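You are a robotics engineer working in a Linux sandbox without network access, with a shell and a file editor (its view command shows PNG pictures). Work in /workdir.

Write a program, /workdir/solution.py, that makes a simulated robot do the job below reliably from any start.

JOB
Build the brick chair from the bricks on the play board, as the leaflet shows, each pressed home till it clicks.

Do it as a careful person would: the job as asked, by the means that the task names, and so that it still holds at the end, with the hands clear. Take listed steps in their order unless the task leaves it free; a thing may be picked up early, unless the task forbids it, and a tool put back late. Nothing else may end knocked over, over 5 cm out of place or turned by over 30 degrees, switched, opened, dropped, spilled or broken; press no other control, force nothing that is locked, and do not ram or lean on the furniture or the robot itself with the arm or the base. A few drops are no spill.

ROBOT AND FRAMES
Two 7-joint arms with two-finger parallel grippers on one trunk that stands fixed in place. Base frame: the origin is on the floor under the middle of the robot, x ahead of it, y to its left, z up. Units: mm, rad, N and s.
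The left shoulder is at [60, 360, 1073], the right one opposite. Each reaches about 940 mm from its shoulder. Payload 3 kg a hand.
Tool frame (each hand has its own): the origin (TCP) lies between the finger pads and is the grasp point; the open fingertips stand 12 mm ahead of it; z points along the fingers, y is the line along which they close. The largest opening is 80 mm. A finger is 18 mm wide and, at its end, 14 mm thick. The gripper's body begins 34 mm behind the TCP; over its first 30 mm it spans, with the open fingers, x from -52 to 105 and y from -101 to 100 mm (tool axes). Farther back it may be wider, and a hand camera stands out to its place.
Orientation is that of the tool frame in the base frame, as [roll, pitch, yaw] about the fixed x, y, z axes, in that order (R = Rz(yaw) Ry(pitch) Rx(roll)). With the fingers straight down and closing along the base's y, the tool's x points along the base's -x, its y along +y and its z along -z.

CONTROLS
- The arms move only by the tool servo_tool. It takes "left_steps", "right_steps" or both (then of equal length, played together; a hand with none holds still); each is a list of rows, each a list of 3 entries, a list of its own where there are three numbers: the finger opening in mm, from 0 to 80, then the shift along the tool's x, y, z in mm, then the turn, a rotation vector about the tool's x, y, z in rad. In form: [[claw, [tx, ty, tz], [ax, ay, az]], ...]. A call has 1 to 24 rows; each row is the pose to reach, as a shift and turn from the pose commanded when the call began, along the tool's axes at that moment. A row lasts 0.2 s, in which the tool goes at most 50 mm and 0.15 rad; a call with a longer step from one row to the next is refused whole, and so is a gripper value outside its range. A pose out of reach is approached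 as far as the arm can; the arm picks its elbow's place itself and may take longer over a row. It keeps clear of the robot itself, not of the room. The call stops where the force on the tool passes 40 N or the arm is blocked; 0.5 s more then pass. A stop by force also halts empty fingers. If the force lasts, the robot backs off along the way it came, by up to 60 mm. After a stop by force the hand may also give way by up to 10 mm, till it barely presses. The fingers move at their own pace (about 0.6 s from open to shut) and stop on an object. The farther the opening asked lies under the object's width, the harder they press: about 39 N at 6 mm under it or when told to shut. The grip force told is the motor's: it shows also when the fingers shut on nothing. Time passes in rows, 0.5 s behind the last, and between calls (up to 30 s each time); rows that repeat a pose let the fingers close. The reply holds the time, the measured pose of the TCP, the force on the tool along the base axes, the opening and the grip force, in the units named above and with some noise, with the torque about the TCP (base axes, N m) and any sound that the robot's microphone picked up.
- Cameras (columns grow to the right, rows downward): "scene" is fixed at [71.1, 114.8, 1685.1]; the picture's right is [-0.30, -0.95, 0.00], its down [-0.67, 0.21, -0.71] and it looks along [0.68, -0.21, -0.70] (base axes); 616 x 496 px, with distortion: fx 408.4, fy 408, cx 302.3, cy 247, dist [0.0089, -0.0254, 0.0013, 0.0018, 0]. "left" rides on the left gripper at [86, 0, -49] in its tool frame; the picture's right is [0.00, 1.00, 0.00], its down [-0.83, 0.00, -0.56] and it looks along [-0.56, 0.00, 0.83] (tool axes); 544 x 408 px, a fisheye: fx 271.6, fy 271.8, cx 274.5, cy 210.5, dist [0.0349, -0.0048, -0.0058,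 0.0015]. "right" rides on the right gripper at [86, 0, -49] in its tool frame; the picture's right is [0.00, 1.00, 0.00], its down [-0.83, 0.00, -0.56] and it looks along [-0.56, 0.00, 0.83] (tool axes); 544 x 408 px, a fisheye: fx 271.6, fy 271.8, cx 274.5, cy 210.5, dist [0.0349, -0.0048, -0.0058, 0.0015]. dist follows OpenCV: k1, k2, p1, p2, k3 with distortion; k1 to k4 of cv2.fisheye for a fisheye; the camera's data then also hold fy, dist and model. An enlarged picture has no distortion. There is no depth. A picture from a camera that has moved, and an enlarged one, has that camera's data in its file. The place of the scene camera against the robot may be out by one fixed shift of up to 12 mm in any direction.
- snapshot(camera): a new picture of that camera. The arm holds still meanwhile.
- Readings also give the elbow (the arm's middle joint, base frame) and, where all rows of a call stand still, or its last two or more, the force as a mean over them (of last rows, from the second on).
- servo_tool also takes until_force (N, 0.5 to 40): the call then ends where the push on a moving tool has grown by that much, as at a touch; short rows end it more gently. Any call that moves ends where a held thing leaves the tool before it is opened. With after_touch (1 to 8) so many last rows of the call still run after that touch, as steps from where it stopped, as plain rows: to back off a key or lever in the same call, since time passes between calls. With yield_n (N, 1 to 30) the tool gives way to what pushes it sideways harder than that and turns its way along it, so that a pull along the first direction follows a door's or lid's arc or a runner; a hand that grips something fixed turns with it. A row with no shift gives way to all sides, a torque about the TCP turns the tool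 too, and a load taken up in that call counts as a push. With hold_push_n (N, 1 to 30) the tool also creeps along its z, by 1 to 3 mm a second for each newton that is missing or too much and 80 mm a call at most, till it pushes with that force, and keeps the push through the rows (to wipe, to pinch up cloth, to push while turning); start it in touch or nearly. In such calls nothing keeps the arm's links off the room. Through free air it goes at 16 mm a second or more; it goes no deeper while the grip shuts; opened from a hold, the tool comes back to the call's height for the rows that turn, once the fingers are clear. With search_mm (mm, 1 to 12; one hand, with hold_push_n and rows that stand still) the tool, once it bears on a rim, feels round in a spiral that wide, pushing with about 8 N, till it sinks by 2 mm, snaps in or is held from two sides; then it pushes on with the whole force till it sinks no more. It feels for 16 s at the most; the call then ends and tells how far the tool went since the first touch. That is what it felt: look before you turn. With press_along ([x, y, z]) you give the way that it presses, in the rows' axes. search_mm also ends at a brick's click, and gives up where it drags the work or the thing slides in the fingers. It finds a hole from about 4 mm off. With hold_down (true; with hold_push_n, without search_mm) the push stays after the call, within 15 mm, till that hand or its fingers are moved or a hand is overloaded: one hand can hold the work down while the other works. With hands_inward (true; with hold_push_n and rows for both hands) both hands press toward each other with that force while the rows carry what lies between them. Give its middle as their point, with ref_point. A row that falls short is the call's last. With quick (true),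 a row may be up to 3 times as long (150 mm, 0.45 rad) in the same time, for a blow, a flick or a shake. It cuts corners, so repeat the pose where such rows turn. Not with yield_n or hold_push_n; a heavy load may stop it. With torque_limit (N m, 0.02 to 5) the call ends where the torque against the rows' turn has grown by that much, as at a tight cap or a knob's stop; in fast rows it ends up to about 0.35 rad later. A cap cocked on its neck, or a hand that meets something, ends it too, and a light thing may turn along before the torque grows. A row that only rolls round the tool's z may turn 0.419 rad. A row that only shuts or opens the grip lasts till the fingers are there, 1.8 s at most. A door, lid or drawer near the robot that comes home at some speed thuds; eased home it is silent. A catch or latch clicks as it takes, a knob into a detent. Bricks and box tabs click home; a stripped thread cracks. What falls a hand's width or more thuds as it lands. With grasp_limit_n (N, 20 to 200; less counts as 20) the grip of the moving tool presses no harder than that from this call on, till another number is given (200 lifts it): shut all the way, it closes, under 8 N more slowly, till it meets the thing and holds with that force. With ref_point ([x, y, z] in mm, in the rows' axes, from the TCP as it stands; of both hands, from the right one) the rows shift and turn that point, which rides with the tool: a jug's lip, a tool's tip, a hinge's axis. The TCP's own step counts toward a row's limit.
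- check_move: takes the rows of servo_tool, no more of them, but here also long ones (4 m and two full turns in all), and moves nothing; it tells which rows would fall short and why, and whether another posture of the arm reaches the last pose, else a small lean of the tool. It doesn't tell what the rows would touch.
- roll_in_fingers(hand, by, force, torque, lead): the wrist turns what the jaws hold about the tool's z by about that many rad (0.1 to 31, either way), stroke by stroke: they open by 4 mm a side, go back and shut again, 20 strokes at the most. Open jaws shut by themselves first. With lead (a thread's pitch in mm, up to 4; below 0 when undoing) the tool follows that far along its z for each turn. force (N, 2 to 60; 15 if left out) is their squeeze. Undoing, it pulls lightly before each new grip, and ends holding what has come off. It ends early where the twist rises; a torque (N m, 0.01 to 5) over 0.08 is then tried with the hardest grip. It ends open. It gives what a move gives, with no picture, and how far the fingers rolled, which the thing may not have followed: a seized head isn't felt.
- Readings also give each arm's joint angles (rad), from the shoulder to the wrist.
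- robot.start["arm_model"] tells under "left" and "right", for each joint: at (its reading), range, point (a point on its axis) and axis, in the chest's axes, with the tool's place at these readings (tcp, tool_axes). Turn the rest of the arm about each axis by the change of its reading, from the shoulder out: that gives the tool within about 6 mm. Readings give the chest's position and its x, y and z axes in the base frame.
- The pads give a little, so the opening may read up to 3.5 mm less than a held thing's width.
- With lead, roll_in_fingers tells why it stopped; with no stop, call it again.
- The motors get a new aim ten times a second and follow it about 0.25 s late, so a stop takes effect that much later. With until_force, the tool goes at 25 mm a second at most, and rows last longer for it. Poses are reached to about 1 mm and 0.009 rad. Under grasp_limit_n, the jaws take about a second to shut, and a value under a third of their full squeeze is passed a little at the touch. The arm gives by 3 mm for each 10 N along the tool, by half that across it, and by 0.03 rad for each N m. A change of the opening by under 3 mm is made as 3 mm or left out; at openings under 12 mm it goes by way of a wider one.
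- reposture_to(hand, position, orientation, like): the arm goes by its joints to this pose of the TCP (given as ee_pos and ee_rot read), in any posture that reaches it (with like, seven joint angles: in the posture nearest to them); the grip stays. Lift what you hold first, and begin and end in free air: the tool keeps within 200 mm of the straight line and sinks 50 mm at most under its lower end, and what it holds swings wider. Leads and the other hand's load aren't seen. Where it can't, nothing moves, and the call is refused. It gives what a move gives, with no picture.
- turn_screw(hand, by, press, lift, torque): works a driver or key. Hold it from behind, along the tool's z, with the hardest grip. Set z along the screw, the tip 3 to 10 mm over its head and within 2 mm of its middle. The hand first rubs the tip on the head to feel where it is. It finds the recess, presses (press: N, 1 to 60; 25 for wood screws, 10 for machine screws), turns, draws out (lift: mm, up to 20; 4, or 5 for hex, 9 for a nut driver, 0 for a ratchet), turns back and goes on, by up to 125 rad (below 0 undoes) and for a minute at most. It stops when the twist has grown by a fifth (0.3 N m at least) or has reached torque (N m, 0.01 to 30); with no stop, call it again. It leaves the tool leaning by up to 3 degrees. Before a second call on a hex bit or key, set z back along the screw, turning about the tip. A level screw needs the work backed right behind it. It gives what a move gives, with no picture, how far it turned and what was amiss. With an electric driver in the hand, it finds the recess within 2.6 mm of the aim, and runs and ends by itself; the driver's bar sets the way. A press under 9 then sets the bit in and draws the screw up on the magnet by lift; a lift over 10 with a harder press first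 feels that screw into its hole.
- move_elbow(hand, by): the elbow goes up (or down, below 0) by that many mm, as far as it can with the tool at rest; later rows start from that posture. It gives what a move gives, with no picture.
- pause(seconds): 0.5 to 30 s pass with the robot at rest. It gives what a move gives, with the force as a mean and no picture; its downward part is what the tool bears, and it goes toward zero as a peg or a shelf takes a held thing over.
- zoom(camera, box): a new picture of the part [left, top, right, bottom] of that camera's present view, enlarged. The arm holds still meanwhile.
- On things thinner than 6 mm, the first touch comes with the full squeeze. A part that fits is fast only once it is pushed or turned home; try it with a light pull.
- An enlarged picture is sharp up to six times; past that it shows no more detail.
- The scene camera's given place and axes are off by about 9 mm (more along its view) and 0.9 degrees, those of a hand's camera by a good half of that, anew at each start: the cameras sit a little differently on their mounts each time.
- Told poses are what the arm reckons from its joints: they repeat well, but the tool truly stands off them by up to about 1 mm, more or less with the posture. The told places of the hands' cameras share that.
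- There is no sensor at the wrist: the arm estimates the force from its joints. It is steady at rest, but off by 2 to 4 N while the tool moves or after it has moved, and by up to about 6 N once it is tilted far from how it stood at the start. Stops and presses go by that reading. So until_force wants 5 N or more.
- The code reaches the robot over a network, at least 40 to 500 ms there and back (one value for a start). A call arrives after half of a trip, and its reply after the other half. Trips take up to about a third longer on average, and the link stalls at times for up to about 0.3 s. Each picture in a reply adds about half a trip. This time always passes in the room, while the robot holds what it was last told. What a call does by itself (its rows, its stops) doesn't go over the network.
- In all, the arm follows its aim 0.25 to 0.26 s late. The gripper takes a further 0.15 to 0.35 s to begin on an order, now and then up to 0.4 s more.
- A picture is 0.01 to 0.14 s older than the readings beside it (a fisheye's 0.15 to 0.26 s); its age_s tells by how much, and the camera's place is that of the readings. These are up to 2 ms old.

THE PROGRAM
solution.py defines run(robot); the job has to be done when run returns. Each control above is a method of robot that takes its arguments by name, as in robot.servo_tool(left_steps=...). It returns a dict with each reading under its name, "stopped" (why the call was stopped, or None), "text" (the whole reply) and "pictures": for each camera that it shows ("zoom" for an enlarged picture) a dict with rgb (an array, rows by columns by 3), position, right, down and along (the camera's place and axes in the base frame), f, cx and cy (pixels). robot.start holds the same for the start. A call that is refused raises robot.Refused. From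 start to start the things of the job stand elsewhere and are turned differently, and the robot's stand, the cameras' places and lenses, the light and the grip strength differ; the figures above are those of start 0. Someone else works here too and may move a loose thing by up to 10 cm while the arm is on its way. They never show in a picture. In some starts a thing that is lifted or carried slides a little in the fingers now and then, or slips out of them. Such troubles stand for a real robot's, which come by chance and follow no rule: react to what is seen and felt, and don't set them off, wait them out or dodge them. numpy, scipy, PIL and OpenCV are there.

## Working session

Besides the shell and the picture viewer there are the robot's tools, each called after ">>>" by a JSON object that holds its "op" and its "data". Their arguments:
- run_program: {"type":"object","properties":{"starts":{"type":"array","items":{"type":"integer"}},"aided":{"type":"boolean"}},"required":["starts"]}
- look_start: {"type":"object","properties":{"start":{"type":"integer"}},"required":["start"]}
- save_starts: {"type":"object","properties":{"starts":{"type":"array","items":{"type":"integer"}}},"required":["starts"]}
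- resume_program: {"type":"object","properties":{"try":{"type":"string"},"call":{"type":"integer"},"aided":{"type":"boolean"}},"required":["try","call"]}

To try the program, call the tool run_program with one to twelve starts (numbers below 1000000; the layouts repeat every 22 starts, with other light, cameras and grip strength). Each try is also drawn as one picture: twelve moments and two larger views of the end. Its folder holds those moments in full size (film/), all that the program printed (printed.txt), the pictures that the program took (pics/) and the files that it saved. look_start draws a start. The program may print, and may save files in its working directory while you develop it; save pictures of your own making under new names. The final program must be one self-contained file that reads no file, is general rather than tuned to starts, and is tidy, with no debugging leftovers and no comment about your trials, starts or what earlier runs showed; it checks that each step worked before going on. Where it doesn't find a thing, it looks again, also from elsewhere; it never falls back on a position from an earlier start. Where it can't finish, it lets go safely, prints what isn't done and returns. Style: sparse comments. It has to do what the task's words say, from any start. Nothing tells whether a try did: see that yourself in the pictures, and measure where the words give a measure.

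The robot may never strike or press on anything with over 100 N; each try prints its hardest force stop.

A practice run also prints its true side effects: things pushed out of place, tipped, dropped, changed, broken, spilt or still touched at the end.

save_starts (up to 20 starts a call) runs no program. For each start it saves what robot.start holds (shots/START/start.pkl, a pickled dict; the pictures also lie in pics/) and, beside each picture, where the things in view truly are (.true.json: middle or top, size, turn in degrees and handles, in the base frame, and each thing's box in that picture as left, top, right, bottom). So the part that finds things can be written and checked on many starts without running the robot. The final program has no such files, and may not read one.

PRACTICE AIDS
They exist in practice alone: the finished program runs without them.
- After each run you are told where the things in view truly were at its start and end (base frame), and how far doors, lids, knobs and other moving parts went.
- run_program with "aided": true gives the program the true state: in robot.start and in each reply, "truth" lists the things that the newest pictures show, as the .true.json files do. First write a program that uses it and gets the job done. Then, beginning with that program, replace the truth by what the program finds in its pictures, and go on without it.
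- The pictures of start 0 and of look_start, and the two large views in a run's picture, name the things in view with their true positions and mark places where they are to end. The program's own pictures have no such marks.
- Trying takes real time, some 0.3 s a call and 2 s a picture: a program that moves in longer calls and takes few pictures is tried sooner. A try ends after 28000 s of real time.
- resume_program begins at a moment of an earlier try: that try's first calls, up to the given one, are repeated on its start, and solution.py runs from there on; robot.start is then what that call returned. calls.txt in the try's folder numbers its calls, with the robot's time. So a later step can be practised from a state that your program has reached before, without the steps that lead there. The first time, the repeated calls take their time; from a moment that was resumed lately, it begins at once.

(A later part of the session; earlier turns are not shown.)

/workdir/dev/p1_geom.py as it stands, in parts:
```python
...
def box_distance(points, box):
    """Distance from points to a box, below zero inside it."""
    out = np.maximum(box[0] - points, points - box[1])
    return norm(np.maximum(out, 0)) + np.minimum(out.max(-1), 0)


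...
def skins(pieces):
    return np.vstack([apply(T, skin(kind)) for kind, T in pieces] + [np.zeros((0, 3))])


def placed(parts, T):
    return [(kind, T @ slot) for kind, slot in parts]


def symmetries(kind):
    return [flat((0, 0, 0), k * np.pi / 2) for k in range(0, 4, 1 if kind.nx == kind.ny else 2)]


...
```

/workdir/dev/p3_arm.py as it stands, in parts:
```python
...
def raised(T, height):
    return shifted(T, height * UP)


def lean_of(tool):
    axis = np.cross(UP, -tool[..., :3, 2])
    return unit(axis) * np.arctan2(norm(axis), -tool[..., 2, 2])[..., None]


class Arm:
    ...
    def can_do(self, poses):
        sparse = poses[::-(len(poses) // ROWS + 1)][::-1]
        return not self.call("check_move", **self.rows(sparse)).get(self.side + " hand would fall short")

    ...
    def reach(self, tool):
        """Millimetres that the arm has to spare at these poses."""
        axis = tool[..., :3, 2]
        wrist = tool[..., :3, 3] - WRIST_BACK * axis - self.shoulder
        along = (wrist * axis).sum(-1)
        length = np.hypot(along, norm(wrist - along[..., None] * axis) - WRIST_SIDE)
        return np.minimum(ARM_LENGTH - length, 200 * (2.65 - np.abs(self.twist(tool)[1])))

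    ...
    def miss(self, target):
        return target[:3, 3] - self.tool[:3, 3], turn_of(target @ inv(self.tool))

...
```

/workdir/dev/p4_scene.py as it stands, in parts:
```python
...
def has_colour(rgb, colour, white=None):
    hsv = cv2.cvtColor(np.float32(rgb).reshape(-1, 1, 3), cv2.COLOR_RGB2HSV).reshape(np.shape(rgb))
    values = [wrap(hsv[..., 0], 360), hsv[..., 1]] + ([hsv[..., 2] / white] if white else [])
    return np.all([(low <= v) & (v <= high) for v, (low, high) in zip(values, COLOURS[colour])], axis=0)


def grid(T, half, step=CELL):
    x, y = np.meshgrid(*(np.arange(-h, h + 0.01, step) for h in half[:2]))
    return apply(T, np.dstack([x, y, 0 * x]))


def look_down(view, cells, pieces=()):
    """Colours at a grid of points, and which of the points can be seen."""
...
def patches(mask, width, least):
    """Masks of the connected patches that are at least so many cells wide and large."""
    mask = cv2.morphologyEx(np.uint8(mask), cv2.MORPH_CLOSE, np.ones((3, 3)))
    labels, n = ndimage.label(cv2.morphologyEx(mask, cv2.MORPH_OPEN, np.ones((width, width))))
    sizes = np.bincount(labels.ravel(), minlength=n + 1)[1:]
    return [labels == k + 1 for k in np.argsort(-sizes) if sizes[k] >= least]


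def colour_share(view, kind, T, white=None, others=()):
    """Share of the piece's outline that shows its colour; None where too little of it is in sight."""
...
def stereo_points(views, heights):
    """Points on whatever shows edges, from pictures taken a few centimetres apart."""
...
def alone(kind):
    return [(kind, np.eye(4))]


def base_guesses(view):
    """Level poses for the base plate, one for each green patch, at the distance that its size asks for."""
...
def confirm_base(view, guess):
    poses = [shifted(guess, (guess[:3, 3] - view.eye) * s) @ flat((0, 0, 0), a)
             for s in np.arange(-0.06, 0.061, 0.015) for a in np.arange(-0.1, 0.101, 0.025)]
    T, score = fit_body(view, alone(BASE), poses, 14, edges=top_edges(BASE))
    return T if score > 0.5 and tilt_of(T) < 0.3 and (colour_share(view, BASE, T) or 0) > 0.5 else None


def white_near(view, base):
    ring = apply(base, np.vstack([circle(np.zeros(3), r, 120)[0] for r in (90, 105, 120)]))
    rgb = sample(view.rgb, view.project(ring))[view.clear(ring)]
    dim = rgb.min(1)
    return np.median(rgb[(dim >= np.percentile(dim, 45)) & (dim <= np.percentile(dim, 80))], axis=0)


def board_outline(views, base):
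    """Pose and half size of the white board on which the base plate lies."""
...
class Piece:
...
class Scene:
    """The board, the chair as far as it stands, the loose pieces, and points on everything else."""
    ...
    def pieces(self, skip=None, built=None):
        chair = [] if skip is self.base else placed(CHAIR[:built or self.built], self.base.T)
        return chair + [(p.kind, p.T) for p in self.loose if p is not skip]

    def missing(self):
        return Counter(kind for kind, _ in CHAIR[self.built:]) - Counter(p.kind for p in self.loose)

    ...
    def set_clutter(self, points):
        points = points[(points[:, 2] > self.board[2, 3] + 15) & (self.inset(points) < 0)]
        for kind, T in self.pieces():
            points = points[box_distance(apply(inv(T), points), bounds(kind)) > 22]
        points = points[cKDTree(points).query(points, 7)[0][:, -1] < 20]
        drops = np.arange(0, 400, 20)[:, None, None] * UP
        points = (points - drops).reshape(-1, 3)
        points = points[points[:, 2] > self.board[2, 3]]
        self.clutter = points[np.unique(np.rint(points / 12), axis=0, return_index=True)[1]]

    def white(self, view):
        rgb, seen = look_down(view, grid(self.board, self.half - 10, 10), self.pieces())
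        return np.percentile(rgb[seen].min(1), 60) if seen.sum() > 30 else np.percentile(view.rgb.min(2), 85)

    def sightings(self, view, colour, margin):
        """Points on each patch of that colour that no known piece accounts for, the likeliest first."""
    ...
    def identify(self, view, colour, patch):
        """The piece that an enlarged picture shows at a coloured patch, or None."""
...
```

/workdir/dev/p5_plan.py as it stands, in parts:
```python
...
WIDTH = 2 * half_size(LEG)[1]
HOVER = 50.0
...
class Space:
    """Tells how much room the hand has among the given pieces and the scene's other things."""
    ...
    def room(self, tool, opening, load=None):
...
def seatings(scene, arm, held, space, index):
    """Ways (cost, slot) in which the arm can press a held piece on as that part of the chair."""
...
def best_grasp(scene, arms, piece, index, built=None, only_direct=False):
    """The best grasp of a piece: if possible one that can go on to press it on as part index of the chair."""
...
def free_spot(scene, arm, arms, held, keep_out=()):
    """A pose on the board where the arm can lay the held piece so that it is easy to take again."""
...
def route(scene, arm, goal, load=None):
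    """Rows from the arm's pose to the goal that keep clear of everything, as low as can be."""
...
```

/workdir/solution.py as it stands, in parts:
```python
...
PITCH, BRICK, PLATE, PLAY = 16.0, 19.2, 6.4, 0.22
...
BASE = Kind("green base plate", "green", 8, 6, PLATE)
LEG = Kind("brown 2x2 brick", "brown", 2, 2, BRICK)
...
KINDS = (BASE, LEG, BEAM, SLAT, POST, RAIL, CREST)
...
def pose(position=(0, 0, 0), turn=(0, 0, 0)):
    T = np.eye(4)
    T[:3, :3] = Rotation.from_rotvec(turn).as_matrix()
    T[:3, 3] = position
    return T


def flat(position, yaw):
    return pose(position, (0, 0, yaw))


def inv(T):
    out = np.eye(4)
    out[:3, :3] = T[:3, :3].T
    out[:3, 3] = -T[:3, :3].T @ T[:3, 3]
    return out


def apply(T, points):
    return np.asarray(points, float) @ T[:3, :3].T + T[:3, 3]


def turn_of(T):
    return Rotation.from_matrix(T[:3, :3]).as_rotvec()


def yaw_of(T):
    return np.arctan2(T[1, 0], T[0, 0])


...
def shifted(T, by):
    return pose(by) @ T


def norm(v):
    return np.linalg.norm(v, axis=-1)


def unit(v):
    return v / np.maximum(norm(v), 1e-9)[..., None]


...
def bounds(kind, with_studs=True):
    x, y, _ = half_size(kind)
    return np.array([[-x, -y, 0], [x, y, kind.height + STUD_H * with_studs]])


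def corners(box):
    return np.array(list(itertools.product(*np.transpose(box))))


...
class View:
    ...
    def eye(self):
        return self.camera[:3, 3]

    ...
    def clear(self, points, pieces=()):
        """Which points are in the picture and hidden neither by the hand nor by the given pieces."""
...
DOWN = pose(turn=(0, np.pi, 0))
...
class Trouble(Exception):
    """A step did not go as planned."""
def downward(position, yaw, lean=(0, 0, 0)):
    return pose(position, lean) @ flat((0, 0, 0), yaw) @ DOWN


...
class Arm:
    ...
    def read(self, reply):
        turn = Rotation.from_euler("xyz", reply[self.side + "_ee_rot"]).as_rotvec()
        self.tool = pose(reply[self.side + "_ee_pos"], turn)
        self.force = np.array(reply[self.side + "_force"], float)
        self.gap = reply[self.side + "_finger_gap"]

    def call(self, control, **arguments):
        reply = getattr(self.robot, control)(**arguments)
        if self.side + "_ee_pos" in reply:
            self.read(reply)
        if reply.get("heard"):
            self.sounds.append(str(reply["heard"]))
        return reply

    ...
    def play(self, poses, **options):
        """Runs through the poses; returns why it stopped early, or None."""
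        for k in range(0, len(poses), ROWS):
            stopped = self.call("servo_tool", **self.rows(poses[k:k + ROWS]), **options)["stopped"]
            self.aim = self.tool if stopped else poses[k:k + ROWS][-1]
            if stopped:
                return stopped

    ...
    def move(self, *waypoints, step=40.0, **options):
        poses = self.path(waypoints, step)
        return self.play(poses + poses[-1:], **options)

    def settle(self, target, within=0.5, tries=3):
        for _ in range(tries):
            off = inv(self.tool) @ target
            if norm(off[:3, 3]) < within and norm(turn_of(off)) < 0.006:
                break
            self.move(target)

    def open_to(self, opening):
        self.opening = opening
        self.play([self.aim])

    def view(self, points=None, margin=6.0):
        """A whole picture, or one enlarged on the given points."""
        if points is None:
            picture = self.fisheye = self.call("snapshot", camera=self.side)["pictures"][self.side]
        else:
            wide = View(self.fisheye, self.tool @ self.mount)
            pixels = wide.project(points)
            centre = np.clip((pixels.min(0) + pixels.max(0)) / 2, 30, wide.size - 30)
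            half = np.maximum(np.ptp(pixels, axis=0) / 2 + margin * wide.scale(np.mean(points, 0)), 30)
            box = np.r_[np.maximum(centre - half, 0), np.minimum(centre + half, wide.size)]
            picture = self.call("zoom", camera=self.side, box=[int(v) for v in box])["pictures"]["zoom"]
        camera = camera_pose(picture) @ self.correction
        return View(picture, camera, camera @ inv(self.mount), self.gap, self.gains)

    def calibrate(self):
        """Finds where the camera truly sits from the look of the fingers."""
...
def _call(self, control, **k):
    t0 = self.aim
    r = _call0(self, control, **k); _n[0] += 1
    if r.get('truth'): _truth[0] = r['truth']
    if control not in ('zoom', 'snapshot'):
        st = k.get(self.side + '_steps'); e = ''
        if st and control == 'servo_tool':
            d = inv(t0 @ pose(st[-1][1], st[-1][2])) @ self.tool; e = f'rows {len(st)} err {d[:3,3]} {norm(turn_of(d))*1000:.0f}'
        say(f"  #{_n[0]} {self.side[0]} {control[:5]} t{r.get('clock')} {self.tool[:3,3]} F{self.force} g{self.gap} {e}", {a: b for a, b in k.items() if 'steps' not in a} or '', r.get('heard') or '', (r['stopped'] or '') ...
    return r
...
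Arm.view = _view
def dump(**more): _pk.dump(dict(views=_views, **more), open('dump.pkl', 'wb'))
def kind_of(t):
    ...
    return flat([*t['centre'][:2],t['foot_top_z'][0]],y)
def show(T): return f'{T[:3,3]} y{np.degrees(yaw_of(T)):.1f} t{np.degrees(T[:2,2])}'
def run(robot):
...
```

```bash
cd /workdir/dev; cat > p6_build.py <<'E'


# ---------------------------------------------------------------- building

class Builder:
    def __init__(self, robot):
        self.arms = [Arm(robot, side) for side in ("left", "right")]
        self.arm, self.scene = self.arms[0], None
        self.held, self.to_press = None, False
        self.unsure_at = None
        self.failures = Counter()
        self.rng = np.random.default_rng(0)

    # ---- moving about

    @staticmethod
    def parking(arm):
        return downward(arm.shoulder + [270, arm.sign * 120, 105], 0)

    def travel(self, goal):
        stopped = self.arm.play(route(self.scene, self.arm, goal, self.held) + [goal])
        self.check_hold()
        if stopped:
            raise Trouble(f"the {self.arm.side} hand was stopped on its way: {stopped}")

    def use(self, arm):
        if arm is not self.arm:
            self.travel(self.parking(self.arm))
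            self.arm = arm

    def rise(self, height=HOVER):
        self.arm.move(raised(self.arm.tool, height), step=20)

    def check_hold(self):
        if self.held and self.arm.gap < 12:
            name, self.held, self.unsure_at = self.held.kind.name, None, self.arm.tool[:3, 3]
            raise Trouble(f"the {name} is no longer between the fingers")

    # ---- looking

    def survey(self):
        """Finds the base plate, the board and whatever stands around it."""
        for arm in self.arms:
            arm.calibrate()
            arm.move(raised(arm.tool, max(arm.shoulder[2] + 80 - arm.tool[2, 3], 0)), self.parking(arm))
        base, stations = None, []
        for spots in (((370, 190), (620, 190)), ((500, 400), (560, -60)), ((660, 300), (300, 380))):
            for arm in self.arms:
                for ahead, inward in spots:
                    station = downward(arm.shoulder + [ahead, -arm.sign * inward, 65], 0)
                    arm.move(station)
                    if not arm.calibrated:
                        arm.calibrate()
                    views = []
                    for step in ((-40, 0, 0), (0, 40 * arm.sign, 0), (0, 0, 0)):
                        arm.move(shifted(station, step))
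                        views.insert(0, arm.view())
                    stations.append((arm, views))
                    for guess in base_guesses(views[0]):
                        if base is None:
                            base = confirm_base(arm.view(apply(guess, corners(bounds(BASE))), 20), guess)
                arm.move(self.parking(arm))
            if base is not None:
                break
        else:
            raise Trouble("the green base plate is nowhere to be seen")
        showing = [(arm, views[0]) for arm, views in stations if views[0].clear(skins([(BASE, base)])).mean() > 0.7]
        for arm in self.arms:
            whites = [white_near(view, base) for a, view in showing if a is arm]
            arm.gains = 1 / np.median([w / w.mean() for w in whites] or [np.ones(3)], axis=0)
        self.scene = Scene(base, *board_outline([view for _, view in showing], base))
        points = []
        for _, views in stations:
            height = views[0].eye[2]
            points.append(stereo_points(views, height - 1 / np.linspace(1 / (height - base[2, 3] + 40), 1 / 100, 70)))
        self.scene.set_clutter(np.vstack(points))
        self.search()

    def look_at(self, point, height, spin=0.0):
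        """Brings a camera over a point of the table; tells whether that worked."""
        arm = self.arm if self.held else min(self.arms, key=lambda a: norm(point - a.shoulder) - 90 * (a is self.arm))
        out = (point - arm.shoulder) * [1, 1, 0]
        space = Space(self.scene, self.scene.pieces())
        for back in range(50, 350, 40):
            place = np.r_[point[:2], self.scene.board[2, 3] + height] - back * unit(out)
            tool = downward(place, np.arctan2(out[1], out[0]) + spin)
            if arm.reach(tool) > 25 and space.room(tool, 80, self.held) > 20:
                self.use(arm)
                arm.opening = arm.opening if self.held else 80
                self.travel(tool)
                return True
        return False

    def search(self, near=None):
        """Looks over the table, from one place after another, till every piece is accounted for."""
        scene = self.scene
        places = [(apply(scene.board, (*(scene.half * xy), 0)), height, margin) for xy, height, margin in (
            [((x, 0), 250, 70) for x in (-0.55, 0.55)] +
            [((x, y), 190, 150) for x, y in ((0.8, 0.7), (0.8, -0.8), (0, -0.9), (-0.8, -0.8), (-0.8, 0.7), (0, 0.7))])]
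        for point, height, margin in [(near, 220, 110)] * (near is not None) + places:
            if not self.look_at(point, height + self.rng.uniform(0, 30), self.rng.uniform(-0.4, 0.4)):
                continue
            view = self.arm.view()
            for piece in list(scene.loose):
                share = colour_share(view, piece.kind, piece.T, scene.white(view), scene.pieces(piece))
                if share is not None and share < 0.25:
                    scene.loose.remove(piece)
            if not self.shows_chair(view):
                self.find_chair(view)
            for colour in ("yellow", "orange", "red", "brown"):
                self.add_pieces(view, colour, margin)
            if not scene.missing():
                break
        self.unsure_at = None

    def add_pieces(self, view, colour, margin):
        scene, tried = self.scene, []
        while len(tried) < 3 and any(kind.colour == colour for kind in scene.missing()):
            fresh = [p for p in scene.sightings(view, colour, margin) if all(norm(p.mean(0) - t) > 12 for t in tried)]
            if not fresh:
                break
            piece = scene.identify(self.arm.view(fresh[0], 30), colour, fresh[0])
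            if piece:
                scene.add(piece)
            else:
                tried.append(fresh[0].mean(0))

    def shows_chair(self, view):
        scene = self.scene
        share = colour_share(view, BASE, scene.base.T, others=scene.pieces()[1:])
        return share is None or share > 0.5

    def find_chair(self, view):
        """Seeks the base plate, with all that is on it, wherever the whole picture shows green."""
        scene = self.scene
        cells = grid(raised(scene.board, PLATE), scene.half + 70)
        rgb, seen = look_down(view, cells)
        green = ndimage.binary_closing(seen & has_colour(rgb, "green"), np.ones((25, 25)))
        for patch in patches(green, 4, 150)[:2]:
            centre = np.r_[cells[patch].mean(0)[:2], scene.board[2, 3]]
            close = self.arm.view(apply(flat(centre, 0), [(-90, -90, 0), (90, 90, 0), (-90, 90, 90), (90, -90, 90)]))
            poses = [flat(centre, yaw_of(scene.base.T) + a) for a in np.arange(0, 2 * np.pi, 0.025)]
            T, score = fit_body(close, scene.parts(scene.base), poses, 55, self.in_hand(close))
            if score > 0.45 and (colour_share(close, BASE, T, others=placed(CHAIR[1:scene.built], T)) or 0) > 0.5:
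                scene.base.T = T
                return True
        return False

    def in_hand(self, view):
        return [(self.held.kind, view.tool @ self.held.T)] if self.held else []

    def locate(self, piece):
        """Measures anew where a loose piece or the chair stands; tells whether it was still there."""
        scene, parts = self.scene, self.scene.parts(piece)
        self.arm.call("pause", seconds=0.5)
        view = self.arm.view(skins(placed(parts, piece.T)), 10)
        others = scene.pieces(piece) + self.in_hand(view)
        for window, spins in ((5, [0]), (18, np.arange(-0.3, 0.31, 0.03))):
            poses = sorted((piece.T @ flat((0, 0, 0), a) for a in spins), key=lambda T: norm(T - piece.T).sum())
            T, score = fit_body(view, parts, poses, window, others)
            share = colour_share(view, piece.kind, T, others=others + placed(parts[1:], T))
            if score > 0.55 and (share is None or share > 0.4):
                piece.T = T
                return True
        self.unsure_at = piece.T[:3, 3]
        if piece is not scene.base:
            scene.loose.remove(piece)
        return False

    def measure_held(self):
        """Measures how the piece sits between the fingers."""
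        arm, held = self.arm, self.held
        arm.call("pause", seconds=0.5)
        self.check_hold()
        view = arm.view(skins([(held.kind, arm.tool @ held.T)]), 12)
        for window, swings in ((4, [0]), (20, np.arange(-0.6, 0.61, 0.03))):
            poses = [view.tool @ pose(turn=(0, a, 0)) @ held.T for a in sorted(swings, key=abs)]
            T, score = fit_body(view, alone(held.kind), poses, window, doubt=(9, 9, 9, 0.01, 0.2, 0.01))
            if score > 0.55:
                held.T = inv(view.tool) @ T
                return True
        return False

    # ---- handling

    def pick(self, grasp, plan):
        """Takes a piece; plan(arms, piece) gives a fresh grasp once it has been seen from close by."""
        arm, piece = grasp.arm, grasp.piece
        self.use(arm)
        for _ in range(3):
            hover = raised(grasp.tool, HOVER)
            arm.opening = max(grasp.opening, 50)
            self.travel(hover)
            if not self.locate(piece):
                raise Trouble(f"the {piece.kind.name} is not where it was seen")
            grasp = plan([arm], piece)
            if grasp is None:
                return
            if norm(raised(grasp.tool, HOVER)[:3, 3] - hover[:3, 3]) < 25:
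                break
        arm.opening = grasp.opening
        self.travel(raised(grasp.tool, 30))
        arm.settle(raised(grasp.tool, 30), 1.0, 1)
        arm.move(raised(arm.aim, -30), step=5, until_force=9)
        if norm(arm.miss(grasp.tool)[0]) > 3.5:
            self.rise()
            self.failures[piece] += 1
            raise Trouble(f"the fingers met something beside the {piece.kind.name}")
        arm.open_to(0)
        self.scene.loose.remove(piece)
        self.held, self.to_press = Piece(piece.kind, between_pads(inv(arm.tool) @ piece.T)), grasp.direct
        self.rise()
        self.to_press &= self.measure_held()

    def let_go(self, opening):
        self.arm.open_to(opening)
        self.held = None
        self.rise()

    def lay_down(self, keep_out=()):
        arm, scene, held = self.arm, self.scene, self.held
        spot = free_spot(scene, arm, self.arms, held, keep_out)
        self.travel(raised(spot @ inv(held.T), 35))
        self.measure_held()
        goal = spot @ inv(held.T)
        arm.move(raised(goal, 20), step=10)
        arm.move(raised(goal, -1.5), step=3, until_force=6)
        self.check_hold()
        piece = Piece(held.kind, spot)
        scene.loose.append(piece)
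        self.let_go(min(arm.gap + 12, 80))
        self.locate(piece)

    def mount(self):
        """Presses the held piece on as the chair's next part."""
        arm, scene, held = self.arm, self.scene, self.held
        for attempt in range(6):
            ways = seatings(scene, arm, held, Space(scene, scene.pieces()), scene.built)
            if not ways:
                break
            slot = ways[0][1] if attempt == 0 else min((w[1] for w in ways), key=lambda s: norm(s - slot).sum())
            self.travel(raised(scene.base.T @ slot @ inv(held.T), 28))
            if not self.measure_held():
                break
            if not self.locate(scene.base):
                raise Trouble("the chair is not where it was seen")
            goal = scene.base.T @ slot @ inv(held.T)
            if norm(arm.miss(raised(goal, 28))[0]) > 6:
                continue
            if self.press_home(shifted(goal, np.r_[self.rng.normal(0, 0.15 * attempt, 2), 0])):
                scene.built += 1
                self.let_go(WIDTH + 4)
                self.locate(scene.base)
                return
            self.rise(25)
        self.to_press = False

    def press_home(self, goal):
        arm = self.arm
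        arm.move(raised(goal, 6.5), step=8)
        arm.settle(raised(goal, 6.5), 0.3, 4)
        clicks, idle = arm.clicks, arm.force[2]
        for _ in range(14):
            arm.move(raised(arm.aim, -2))
            self.check_hold()
            if arm.clicks > clicks or arm.force[2] - idle > 31:
                break
        return arm.clicks > clicks

    # ---- the job

    def advance(self):
        scene = self.scene
        if self.unsure_at is not None:
            self.search(self.unsure_at)
        elif self.held and self.to_press:
            self.mount()
        elif self.held:
            self.lay_down()
        else:
            def plan(arms, piece):
                return best_grasp(scene, arms, piece, scene.built)
            options = [plan(self.arms, p) for p in scene.loose if p.kind is CHAIR[scene.built][0]]
            options = [g for g in options if g]
            if not options:
                raise Trouble("no grasp")
            self.pick(min(options, key=lambda g: g.cost + 10 * (g.arm is not self.arm)), plan)

    def build(self):
        self.survey()
        troubles = 0
        while self.scene.built < len(CHAIR) and troubles < 6:
            try:
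                self.advance()
            except Trouble as trouble:
                troubles += 1
                print("Trying again:", trouble)
        self.travel(self.parking(self.arm))
E
cat >> p5_plan.py <<'E'


def between_pads(T):
    """A piece's pose in the tool frame once the pads have squared it up."""
    T = max((T @ turn for turn in symmetries(LEG)), key=lambda P: P[1, 1] * (abs(P[1, 1]) > 0.7))
    swing = np.arctan2(-T[0, 2], -T[2, 2])
    return pose(T[:3, 3] * [1, 0, 1], (0, swing, 0)) @ DOWN
E
python3 - <<'E'
s=open('/workdir/dev/p5_plan.py').read()
s=s.replace('''    T = max((T @ turn for turn in symmetries(LEG)), key=lambda P: P[1, 1] * (abs(P[1, 1]) > 0.7))
    swing = np.arctan2(-T[0, 2], -T[2, 2])
    return pose(T[:3, 3] * [1, 0, 1], (0, swing, 0)) @ DOWN''','''    return pose(T[:3, 3] * [1, 0, 1], (0, np.arctan2(-T[0, 2], -T[2, 2]), 0)) @ DOWN''')
open('/workdir/dev/p5_plan.py','w').write(s)
s=open('/workdir/dev/p4_scene.py').read()
s=s.replace('''        for kind, T in self.pieces():
            points = points[box_distance(apply(inv(T), points), bounds(kind)) > 22]
''','')
s=s.replace('''    def white(self, view):''','''    def add(self, piece):
        self.loose.append(piece)
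        self.clutter = self.clutter[box_distance(apply(inv(piece.T), self.clutter), bounds(piece.kind)) > 25]

    def white(self, view):''')
open('/workdir/dev/p4_scene.py','w').write(s)
E
cat > dbg.py <<'E'


import pickle as _pk, time as _tm, sys as _sys, traceback as _tb
np.set_printoptions(precision=2, suppress=True, linewidth=200)
_log = open('log.txt', 'w'); _views = []; _n = [0]; _truth = [None]; _t0 = _tm.process_time(); _snaps = []
def say(*a): _log.write(' '.join(str(x) for x in a) + '\n'); _log.flush()
_print = print
def print(*a): say('!!', *a); _print(*a)
def show(T): return f'{T[:3,3]} y{np.degrees(yaw_of(T)):.1f} t{np.degrees(T[:2,2])}'
_call0 = Arm.call
def _call(self, control, **k):
    t0 = self.aim
    r = _call0(self, control, **k); _n[0] += 1
    if r.get('truth'): _truth[0] = r['truth']
    if control not in ('zoom', 'snapshot', 'pause', 'check_move') or control == 'check_move' and r.get(self.side + ' hand would fall short') or r.get('heard'):
        st = k.get(self.side + '_steps'); e = ''
        if st and control == 'servo_tool':
            d = t0 @ pose(st[-1][1], st[-1][2]); e = f'rows {len(st)} err {self.tool[:3,3]-d[:3,3]} {norm(turn_of(inv(d)@self.tool))*1000:.0f}'
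        say(f"    #{_n[0]} {self.side[0]} {control[:5]} t{r.get('clock')} {self.tool[:3,3]} F{self.force} g{self.gap} {e}", {a: b for a, b in k.items() if 'steps' not in a} or '', r.get('heard') or '', (r['stopped'] or '')[:150], r['text'][:250] if control == 'check_move' else '', *[l[:200] for l in r['text'].split('\n') if 'short' in l or 'since' in l or 'reach' in l] if control != 'check_move' else '')
    return r
Arm.call = _call
_view0 = Arm.view
def _view(self, points=None, margin=6.0):
    v = _view0(self, points, margin); v.n = _n[0]
    _views.append(dict(n=_n[0], side=self.side, jpg=cv2.imencode('.jpg', (v.rgb / self.gains + .5).astype('uint8'), [1, 97, cv2.IMWRITE_JPEG_SAMPLING_FACTOR, cv2.IMWRITE_JPEG_SAMPLING_FACTOR_444])[1], focal=v.focal, centre=v.centre, dist=v.dist, camera=v.camera, tool=v.tool, gap=v.gap, gains=self.gains, truth=_truth[0], state=_state()))
    return v
Arm.view = _view
_b = [None]
def _state():
    b = _b[0]
    if b is None or b.scene is None: return None
    s = b.scene
    return dict(base=s.base.T, board=s.board, half=s.half, built=s.built, loose=[(KINDS.index(p.kind), p.T) for p in s.loose], held=b.held and (KINDS.index(b.held.kind), b.held.T), clutter=s.clutter)
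_fb = fit_body
def fit_body(view, parts, poses, window, *a, **k):
    T, s = _fb(view, parts, poses, window, *a, **k)
    say(f'   fit #{getattr(view,"n",0)} {_sys._getframe(1).f_code.co_name} {parts[0][0].name}+{len(parts)-1} w{window:.0f} s={s:.2f} {show(T)} d{T[:3,3]-poses[0][:3,3]}')
    return T, s
def _fmt(x):
    if isinstance(x, Grasp): return f'G({x.piece.kind.name} {show(x.piece.T)} {x.arm.side} cost {x.cost:.0f} open {x.opening:.0f} direct {x.direct} lean {np.degrees(lean_of(x.tool))[:2]} spare {x.arm.reach(x.tool):.0f})'
    if isinstance(x, Piece): return f'{x.kind.name} {show(x.T)}'
    if isinstance(x, np.ndarray): return show(x) if x.shape == (4, 4) else str(x) if x.size < 5 else ''
    return str(x) if isinstance(x, (int, float, str)) else ''
def _wrap(name):
    f = getattr(Builder, name)
    def g(self, *a, **k):
        say(f'> {name} [built {self.scene and self.scene.built}, cpu {_tm.process_time()-_t0:.0f}]', *[_fmt(x) for x in a]); return f(self, *a, **k)
    setattr(Builder, name, g)
for _name in ('survey', 'search', 'pick', 'lay_down', 'mount', 'press_home', 'find_chair', 'drag', 'inspect', 'tap_home'):
    if hasattr(Builder, _name): _wrap(_name)
_bi = Builder.__init__
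def _init(self, robot): _bi(self, robot); _b[0] = self
Builder.__init__ = _init
_run0 = globals().get('run')
def run(robot):
    try: _run0(robot) if _run0 else Builder(robot).build()
    except BaseException: say(_tb.format_exc()); raise
    finally: say('END built', _b[0].scene and _b[0].scene.built, 'cpu', round(_tm.process_time() - _t0)); _pk.dump(dict(views=_views, state=_state()), open('dump.pkl', 'wb'))
E
cat > e4.py <<'E'
def _ph(self, goal):
    arm = self.arm
    arm.move(raised(goal, 6.5), step=8)
    arm.settle(raised(goal, 6.5), 0.3, 4)
    clicks, idle = arm.clicks, arm.force.copy()
    def rel(): return show(inv(goal@self.held.T)@arm.tool@self.held.T)
    say('  PRESS',self.held.kind.name,rel())
    for _ in range(14):
        arm.move(raised(arm.aim, -2))
        say('  z',rel(),arm.force-idle,arm.clicks-clicks)
        self.check_hold()
        if arm.clicks > clicks or arm.force[2] - idle[2] > 31:
            break
    return arm.clicks > clicks
Builder.press_home=_ph
E
cat > mk.sh <<'E'
#!/bin/sh
cd /workdir/dev; cat p[0-9]_*.py "$@" > ../solution.py; python3 -m pyflakes ../solution.py 2>/dev/null | head; python3 -c "compile(open('/workdir/solution.py').read(),'s','exec')"
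E
chmod +x mk.sh; ./mk.sh dbg.py e4.py
```

```text
(no output)
```

>>> {"op": "run_program", "data": {"starts": [11], "aided": true}}

```text
start 11: the program ran to its end; ended at 1109 s after 924 calls; force stops 2, the hardest at 40 N; side effects: brick chair is still touched; picture: runs/010_start11/film.png
truly, at the start (base frame, mm): green base plate middle [568.0, -105.0, 794.0], turned -46.0 degrees; brown two-by-two brick middle [600.0, 13.0, 801.0], turned 86.0 degrees; brown two-by-two brick middle [596.0, -208.0, 801.0], turned 47.0 degrees; brown two-by-two brick middle [599.0, 230.0, 801.0], turned 168.0 degrees; brown two-by-two brick middle [779.0, -238.0, 801.0], turned 162.0 degrees; yellow two-by-eight brick middle [777.0, -130.0, 801.0], turned 133.0 degrees; yellow two-by-eight brick middle [696.0, 72.0, 801.0], turned -127.0 degrees; red two-by-six building plate middle [555.0, 82.0, 794.0], turned -142.0 degrees; red two-by-six building plate middle [648.0, 174.0, 794.0], turned -136.0 degrees; yellow two-by-two brick middle [517.0, -11.0, 801.0], turned -167.0 degrees; yellow two-by-two brick middle [671.0, -38.0, 801.0], turned 73.0 degrees; orange two-by-six building plate middle [407.0, 0.0, 794.0], turned -46.0 degrees; yellow two-by-two brick middle [669.0, -236.0, 801.0], turned 119.0 degrees; yellow two-by-two brick middle [712.0, -288.0, 801.0], turned 28.0 degrees; orange two-by-six brick middle [448.0, 39.0, 801.0], turned -47.0 degrees; tennis ball middle [657.0, 282.0, 813.0], turned -44.0 degrees
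truly, at the end (base frame, mm): green base plate middle [586.0, -109.0, 794.0], turned -44.0 degrees; brown two-by-two brick middle [576.0, -165.0, 807.0], turned 46.0 degrees; brown two-by-two brick middle [642.0, -97.0, 807.0], turned 46.0 degrees; brown two-by-two brick middle [597.0, -52.0, 807.0], turned 136.0 degrees; brown two-by-two brick middle [530.0, -121.0, 807.0], turned 136.0 degrees; yellow two-by-eight brick middle [563.0, -86.0, 826.0], turned 46.0 degrees; yellow two-by-eight brick middle [609.0, -131.0, 826.0], turned -134.0 degrees; red two-by-six building plate middle [586.0, -109.0, 839.0], turned -44.0 degrees; red two-by-six building plate middle [620.0, -74.0, 839.0], turned -44.0 degrees; yellow two-by-two brick middle [329.0, 480.0, 1159.0], turned -90.0 degrees; yellow two-by-two brick middle [673.0, -38.0, 801.0], turned 73.0 degrees; orange two-by-six building plate middle [553.0, -143.0, 858.0], turned -44.0 degrees; yellow two-by-two brick middle [530.0, -121.0, 846.0], turned 46.0 degrees; yellow two-by-two brick middle [576.0, -165.0, 846.0], turned 46.0 degrees; orange two-by-six brick middle [451.0, 38.0, 801.0], turned -47.0 degrees; charging stand middle [459.0, 531.0, 826.0], turned -45.0 degrees
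truly, parts that move: storage box left latch turns from 0 (shut) to 120 (open) degrees: -0 at the start, -0 to -0 on the way, -0 at the end
Trying again: the brown 2x2 brick is not where it was seen
Trying again: the chair is not where it was seen
Trying again: the chair is not where it was seen
Trying again: the chair is not where it was seen
Trying again: the chair is not where it was seen
Trying again: the chair is not where it was seen
```

```bash
cd /workdir/runs/010_start11; grep -E "PRESS|  z |^!!|END" log.txt | awk '/PRESS/{if(n)print p1"\n"p2"\n"p3; n=1; print; k=0; p1=p2=p3=""; next} /  z /{k++; if(k==3)print; p1=p2;p2=p3;p3=$0; next} {print} END{print p1"\n"p2"\n"p3}' | cut -c1-110 | head -120
```

```text
  PRESS brown 2x2 brick [0.38 0.08 6.54] y0.1 t[0.06 0.05]
  z [ 0.18 -0.14  3.44] y0.1 t[0.06 0.05] [-1.1 -0.8  6. ] 0
  z [ 0.18 -0.14  3.44] y0.1 t[0.06 0.05] [-1.1 -0.8  6. ] 0
  z [ 0.32 -0.17  3.04] y0.1 t[0.06 0.17] [-2.4 -1.3 10.2] 0
  z [ 0.26 -0.49  0.54] y0.1 t[0.06 0.05] [-2.  -1.4  9.2] 1
  PRESS brown 2x2 brick [ 0.05 -0.28  6.69] y0.0 t[-0.09 -0.04]
  z [ 0.24 -0.3   3.79] y0.1 t[ 0.03 -0.17] [-1.6 -1.1  7.9] 0
  z [ 1.31 -0.49  3.7 ] y0.1 t[-0.2   0.02] [-5.3 -4.8 26.4] 0
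  z [ 2.04 -0.56  3.3 ] y0.2 t[-0.49  0.02] [-5.3 -2.9 29.4] 0
  z [ 2.04 -0.34 -1.9 ] y0.2 t[-0.2   0.02] [-0.1  0.4  1.6] 1
  PRESS brown 2x2 brick [0.23 0.07 6.3 ] y-0.2 t[-0.03  0.03]
  z [1.13 0.23 4.11] y-0.2 t[-0.15  0.03] [-2.   2.6  7.7] 0
  z [2.63 0.35 4.03] y-0.2 t[-0.66 -0.1 ] [-4.7  6.8 25.6] 0
  z [3.37 0.37 4.04] y-0.2 t[-0.78 -0.15] [-5.1  7.6 28.7] 0
  z [3.96 0.59 3.25] y-0.2 t[-1.07 -0.15] [-4.7  5.5 31.3] 0
  PRESS brown 2x2 brick [0.08 0.43 6.04] y-0.2 t[ 0.11 -0.3 ]
  z [0.92 0.07 4.45] y-0.2 t[-0.06 -0.24] [-1.3  3.2  5.9] 0
!! Trying again: the brown 2x2 brick is not where it was seen
  z [2.74 0.01 4.26] y-0.2 t[-0.23 -0.24] [-4.7  6.3 25.3] 0
  z [3.05 0.01 4.26] y-0.2 t[-0.34 -0.24] [-6.2  7.5 28.7] 0
  z [3.72 0.23 4.27] y-0.2 t[-0.46 -0.24] [-7.7  8.2 31.7] 0
  PRESS brown 2x2 brick [-0.1   0.61  6.5 ] y-0.0 t[-0.05  0.16]
  z [0.74 0.73 4.11] y-0.0 t[-0.23  0.05] [0.4 2.4 7.8] 0
  z [2.94 0.86 4.04] y-0.0 t[-0.69 -0.06] [-5.9  6.7 28.9] 0
  z [3.44 0.58 3.55] y-0.0 t[-0.91 -0.06] [-5.4  7.3 30.8] 0
  z [3.72 1.01 2.75] y-0.0 t[-0.91 -0.06] [-6.1  6.8 33.3] 0
  PRESS brown 2x2 brick [-0.51 -0.09  6.25] y-0.0 t[-0.05 -0.27]
  z [0.41 0.14 4.55] y-0.0 t[-0.05 -0.27] [-1.   2.5  6. ] 0
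  z [3.77 0.21 2.39] y-0.0 t[-0.85 -0.38] [-4.2  4.1 29. ] 0
  z [3.93 0.36 1.29] y0.0 t[-0.91 -0.38] [-5.1  3.7 30.4] 0
  z [4.34 0.51 0.49] y-0.0 t[-0.85 -0.38] [-5.3  3.9 32.6] 0
  PRESS brown 2x2 brick [-0.09 -0.45  6.12] y-0.1 t[-0.14  0.07]
  z [ 0.65 -0.72  4.23] y-0.1 t[-0.2   0.07] [-0.5 -2.1  8.2] 0
  z [ 1.99 -1.02  4.13] y-0.1 t[-0.2  -0.05] [-5.8 -4.7 27.1] 0
  z [ 2.35 -0.98  3.63] y-0.1 t[-0.2   0.07] [-6.4 -4.9 30.2] 0
  z [ 2.56 -1.05  3.54] y-0.1 t[-0.2   0.07] [-6.9 -3.7 32.5] 0
  PRESS brown 2x2 brick [-0.75 -0.16  6.27] y-0.2 t[-0.15  0.14]
  z [ 0.4  -0.22  4.08] y-0.1 t[-0.44  0.14] [-2.9 -1.2  7.8] 0
  z [ 1.79 -1.12  4.09] y-0.1 t[-0.55  0.14] [-7.1 -4.7 26.7] 0
  z [ 2.09 -1.12  4.09] y-0.1 t[-0.61  0.14] [-7.5 -3.5 30.4] 0
  z [ 2.29 -1.19  3.79] y-0.1 t[-0.55  0.14] [-8.9 -4.3 34.3] 0
  PRESS brown 2x2 brick [0.39 0.28 6.43] y-0.2 t[-0.09  0.23]
  z [0.86 0.17 4.24] y-0.2 t[-0.2   0.11] [-1.5 -0.2  6.7] 0
  z [ 1.64 -0.03  4.05] y-0.1 t[-0.66  0.12] [-4.1 -1.4 17.5] 0
  z [ 2.1  -0.36  3.95] y-0.2 t[-0.77  0.29] [-4.9 -2.3 20.9] 0
  z [ 2.36 -0.42 -0.15] y-0.2 t[-0.37  0.23] [-4.  -1.9 18. ] 1
  PRESS brown 2x2 brick [-0.07 -0.32  6.17] y0.1 t[-0.12 -0.1 ]
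  z [ 0.82 -0.22  4.38] y0.1 t[-0.23  0.08] [ 0.  -0.2  7.5] 0
  z [ 2.12 -0.32  3.99] y0.1 t[-0.52  0.2 ] [-6.5 -2.9 27.4] 0
  z [ 2.4  -0.34  3.49] y0.1 t[-0.52  0.25] [-5.2 -3.3 30.1] 0
  z [ 2.83 -0.33  2.59] y0.1 t[-0.52  0.25] [-5.6 -3.6 31.9] 0
  PRESS brown 2x2 brick [0.76 0.31 6.84] y-0.0 t[-0.03 -0.06]
  z [0.85 0.25 3.24] y-0.0 t[-0.03 -0.06] [-1.5 -0.4  6. ] 0
  z [1.07 0.18 2.94] y-0.0 t[-0.03 -0.06] [-2.4 -1.   9.6] 0
  z [1.05 0.4  0.74] y0.0 t[-0.14 -0.06] [-1.5  1.   9. ] 0
  z [ 1.16  0.19 -0.15] y0.0 t[-0.26 -0.06] [-3.1  0.4 12.2] 1
  PRESS yellow 2x8 brick [ 0.22 -0.4   7.05] y-0.1 t[-0.28 -0.12]
  z [ 0.45 -0.09  3.65] y-0.0 t[-0.05 -0.19] [-1.1 -1.1  6.6] 0
  z [ 0.88 -0.2   2.95] y0.0 t[-0.28 -0.07] [-4.2 -1.1 17.9] 0
  z [ 1.2  -0.35  2.66] y-0.0 t[-0.39 -0.07] [-5.5 -1.7 22. ] 0
  z [ 1.45 -0.45 -0.44] y-0.0 t[-0.51  0.05] [-3.2 -1.6 21. ] 1
  PRESS yellow 2x8 brick [0.68 0.05 6.86] y-0.2 t[ 0.04 -0.13]
  z [0.83 0.05 3.36] y-0.2 t[ 0.04 -0.13] [-2.1 -1.1  7.4] 0
  z [ 1.5  -0.06  2.96] y-0.2 t[-0.08 -0.01] [-2.9 -1.8 12.8] 0
  z [ 1.56 -0.09  2.77] y-0.0 t[-0.25  0.1 ] [-2.4 -1.5 16.8] 0
  z [ 1.53 -0.02  0.17] y-0.0 t[-0.36  0.1 ] [-1.4 -0.8 15. ] 1
  PRESS red 2x6 plate [ 0.02 -0.13  6.97] y-0.2 t[-0.39  0.22]
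  z [0.17 0.01 4.26] y-0.2 t[-0.28  0.22] [-1.   1.5  8.9] 0
  z [1.55 0.03 4.29] y-0.2 t[-0.8   0.11] [-5.3  4.4 26.1] 0
  z [1.73 0.03 4.2 ] y-0.2 t[-1.02  0.11] [-5.   5.  29.1] 0
  z [ 1.96 -0.04  4.1 ] y-0.2 t[-1.08  0.11] [-6.2  6.2 32.7] 0
  PRESS red 2x6 plate [ 0.36 -0.63  6.63] y0.3 t[-0.05  0.24]
  z [ 0.71 -0.04  4.34] y0.3 t[-0.27  0.13] [-1.3  1.3  7.4] 0
  z [1.08 0.03 2.84] y0.3 t[-0.27  0.13] [-1.7  4.3 15.2] 0
  z [1.24 0.02 2.65] y0.3 t[-0.39  0.19] [-3.3  3.8 18.8] 0
  z [ 1.4   0.   -0.05] y0.2 t[-0.33  0.24] [-4.6  2.9 19.1] 1
  PRESS red 2x6 plate [-0.06  0.17  6.81] y0.0 t[-0.  0.]
  z [0.99 0.29 3.12] y0.0 t[-0.12  0.  ] [0.  1.1 5.5] 0
  z [1.92 0.45 0.33] y0.0 t[-0.35 -0.11] [-3.5  4.1 16.7] 0
  z [1.94 0.45 0.23] y0.0 t[-0.46 -0.11] [-3.2  2.9 19.9] 0
  z [ 2.02  0.23 -0.17] y0.0 t[-0.46 -0.05] [-4.5  3.9 22.5] 1
  PRESS yellow 2x2 brick [ 0.01 -0.    6.16] y-0.3 t[-0.14 -0.26]
  z [ 0.01 -0.18  2.96] y-0.2 t[-0.14 -0.15] [-1.3 -0.2  7.6] 0
  z [ 0.01 -0.18  2.96] y-0.2 t[-0.14 -0.15] [-1.3 -0.2  7.6] 0
  z [ 0.3  -0.04  2.86] y-0.2 t[-0.14 -0.15] [-2.6 -1.  10.3] 0
  z [ 0.58 -0.32  0.26] y-0.2 t[-0.14 -0.15] [-2.9 -0.6  8.9] 1
  PRESS yellow 2x2 brick [ 0.53 -0.52  6.44] y0.2 t[-0.09  0.29]
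  z [ 0.61 -0.68  3.64] y0.1 t[-0.09  0.12] [-2.9 -1.5  8.3] 0
  z [ 1.7  -0.84  3.55] y-0.3 t[-0.43  0.12] [-6.1 -3.1 25.5] 0
  z [ 1.93 -0.92  3.36] y-0.3 t[-0.49  0.12] [-7.3 -3.9 29.6] 0
  z [ 2.32 -0.97  3.16] y-0.2 t[-0.61  0.06] [-9.2 -4.7 34.4] 0
  PRESS yellow 2x2 brick [ 0.41 -0.24  6.72] y-0.1 t[0.08 0.12]
  z [ 0.46 -0.48  3.83] y0.5 t[-0.32 -0.22] [-1.6 -1.2  8.4] 0
  z [ 1.75 -0.46  4.04] y0.5 t[-0.37 -0.35] [-3.8 -2.8 26. ] 0
  z [ 1.92 -0.46  3.94] y0.5 t[-0.49 -0.35] [-5.1 -3.6 30.3] 0
  z [ 2.48 -0.15 -2.15] y0.4 t[-0.6  -0.22] [-1.4 -1.  19.5] 1
  PRESS orange 2x6 plate [-0.92 -0.18  6.85] y-0.1 t[-0.08 -0.13]
  z [-0.45 -0.33  4.46] y-0.1 t[-0.19 -0.13] [-1.8  1.1  7.4] 0
  z [ 1.28 -0.42  4.18] y-0.0 t[-0.31  0.22] [-6.2  4.9 27. ] 0
  z [ 1.45 -0.42  4.08] y0.0 t[-0.48  0.21] [-5.4  5.1 30.2] 0
  z [ 1.76 -0.44  3.99] y0.0 t[-0.59  0.28] [-6.6  6.3 33.6] 0
  PRESS orange 2x6 plate [-0.58 -1.06  5.91] y-0.1 t[0.16 0.25]
  z [ 0.37 -0.93  4.62] y-0.1 t[-0.24  0.25] [-2.8  1.9  7.4] 0
!! Trying again: the chair is not where it was seen
!! Trying again: the chair is not where it was seen
!! Trying again: the chair is not where it was seen
!! Trying again: the chair is not where it was seen
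!! Trying again: the chair is not where it was seen
END built 12 cpu 115
  z [ 0.79 -0.81  4.63] y-0.1 t[-0.24  0.31] [-5.5  4.  20.8] 0
  z [ 1.   -0.88  4.53] y-0.1 t[-0.24  0.31] [-6.6  5.1 24.4] 0
  z [ 2.13 -0.55  0.54] y0.0 t[-0.36  0.37] [-1.9  0.5  2.6] 1
```

```bash
cd /workdir/runs/010_start11; grep -E "fit #.*locate green|measure_held" log.txt | awk '{print $3,$4,$5,$6,$7,$8}' | sed 's/locate green base//; s/measure_held //' | tr '\n' ';' | cut -c1-2600; echo; grep -E "^>|force|stopp" log.txt | grep -v servo | tail -22 | cut -c1-170; grep -E "40 N|passed" log.txt | cut -c1-260
```

```text
brown 2x2 brick+0 w4 s=0.79;brown 2x2 brick+0 w4 s=0.73; plate+0 w5 s=0.74; plate+1 w5 s=0.77;brown 2x2 brick+0 w4 s=0.77;brown 2x2 brick+0 w4 s=0.73; plate+1 w5 s=0.67; plate+2 w5 s=0.73;brown 2x2 brick+0 w4 s=0.76;brown 2x2 brick+0 w4 s=0.73; plate+2 w5 s=0.68;brown 2x2 brick+0 w4 s=0.74; plate+2 w5 s=0.66;brown 2x2 brick+0 w4 s=0.76;brown 2x2 brick+0 w4 s=0.77;brown 2x2 brick+0 w4 s=0.75; plate+2 w5 s=0.65;brown 2x2 brick+0 w4 s=0.73; plate+2 w5 s=0.65;brown 2x2 brick+0 w4 s=0.76;brown 2x2 brick+0 w4 s=0.77;brown 2x2 brick+0 w4 s=0.77; plate+2 w5 s=0.72;brown 2x2 brick+0 w4 s=0.76; plate+2 w5 s=0.72;brown 2x2 brick+0 w4 s=0.77; plate+2 w5 s=0.72; plate+3 w5 s=0.71;brown 2x2 brick+0 w4 s=0.72;brown 2x2 brick+0 w4 s=0.75;brown 2x2 brick+0 w4 s=0.77;brown 2x2 brick+0 w4 s=0.78; plate+3 w5 s=0.70;brown 2x2 brick+0 w4 s=0.76; plate+3 w5 s=0.70; plate+4 w5 s=0.71;yellow 2x8 brick+0 w4 s=0.80;yellow 2x8 brick+0 w4 s=0.77; plate+4 w5 s=0.71; plate+5 w5 s=0.71;yellow 2x8 brick+0 w4 s=0.81;yellow 2x8 brick+0 w4 s=0.78; plate+5 w5 s=0.64; plate+6 w5 s=0.70;red 2x6 plate+0 w4 s=0.80;red 2x6 plate+0 w4 s=0.80; plate+6 w5 s=0.71;red 2x6 plate+0 w4 s=0.78; plate+6 w5 s=0.72; plate+7 w5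 s=0.71;red 2x6 plate+0 w4 s=0.82;red 2x6 plate+0 w4 s=0.81; plate+7 w5 s=0.67; plate+8 w5 s=0.74;yellow 2x2 brick+0 w4 s=0.79;yellow 2x2 brick+0 w4 s=0.76; plate+8 w5 s=0.64; plate+9 w5 s=0.70;yellow 2x2 brick+0 w4 s=0.81;yellow 2x2 brick+0 w4 s=0.75; plate+9 w5 s=0.60;yellow 2x2 brick+0 w4 s=0.74; plate+9 w5 s=0.58; plate+10 w5 s=0.67;orange 2x6 plate+0 w4 s=0.84;orange 2x6 plate+0 w4 s=0.80; plate+10 w5 s=0.71;orange 2x6 plate+0 w4 s=0.81; plate+10 w5 s=0.71; plate+11 w5 s=0.74;yellow 2x2 brick+0 w4 s=0.82;yellow 2x2 brick+0 w4 s=0.75; plate+11 w5 s=0.70; plate+11 w18 s=0.70;yellow 2x2 brick+0 w4 s=0.75; plate+11 w5 s=0.70; plate+11 w18 s=0.70;yellow 2x2 brick+0 w4 s=0.78; plate+11 w5 s=0.69; plate+11 w18 s=0.69;yellow 2x2 brick+0 w4 s=0.76; plate+11 w5 s=0.69; plate+11 w18 s=0.69;yellow 2x2 brick+0 w4 s=0.76; plate+11 w5 s=0.69; plate+11 w18 s=0.69;

> find_chair [built 12, cpu 55] 
> find_chair [built 12, cpu 62] 
> find_chair [built 12, cpu 64] 
> find_chair [built 12, cpu 65] 
> mount [built 12, cpu 67]
> search [built 12, cpu 68] [ 586.44 -109.24  790.48]
> find_chair [built 12, cpu 68] 
> find_chair [built 12, cpu 68] 
> find_chair [built 12, cpu 70] 
> find_chair [built 12, cpu 74] 
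> find_chair [built 12, cpu 80] 
> find_chair [built 12, cpu 86] 
> mount [built 12, cpu 88]
> search [built 12, cpu 89] [ 586.44 -109.24  790.48]
> find_chair [built 12, cpu 89] 
> find_chair [built 12, cpu 90] 
> find_chair [built 12, cpu 94] 
> find_chair [built 12, cpu 99] 
> find_chair [built 12, cpu 107] 
> find_chair [built 12, cpu 110] 
> find_chair [built 12, cpu 112] 
> mount [built 12, cpu 114]
    #128 r servo t153.1 [ 514.4 -113.6  812.7] F[-1.  -0.1  2.3] g31.0 rows 2 err [1.34 1.   9.5 ] 6  click stopped in row 2 (right hand): the force on the tool passed its limit at 40 N (the readings are from after the stop); the commanded pose is now the me 
    #746 l servo t885.8 [ 554.1 -144.3  866.3] F[-2.  -1.6  2.1] g31.0 rows 2 err [ 0.45 -3.59 13.17] 10  click stopped in row 2 (left hand): the force on the tool passed its limit at 40 N (the readings are from after the stop); the commanded pose is now the m
```

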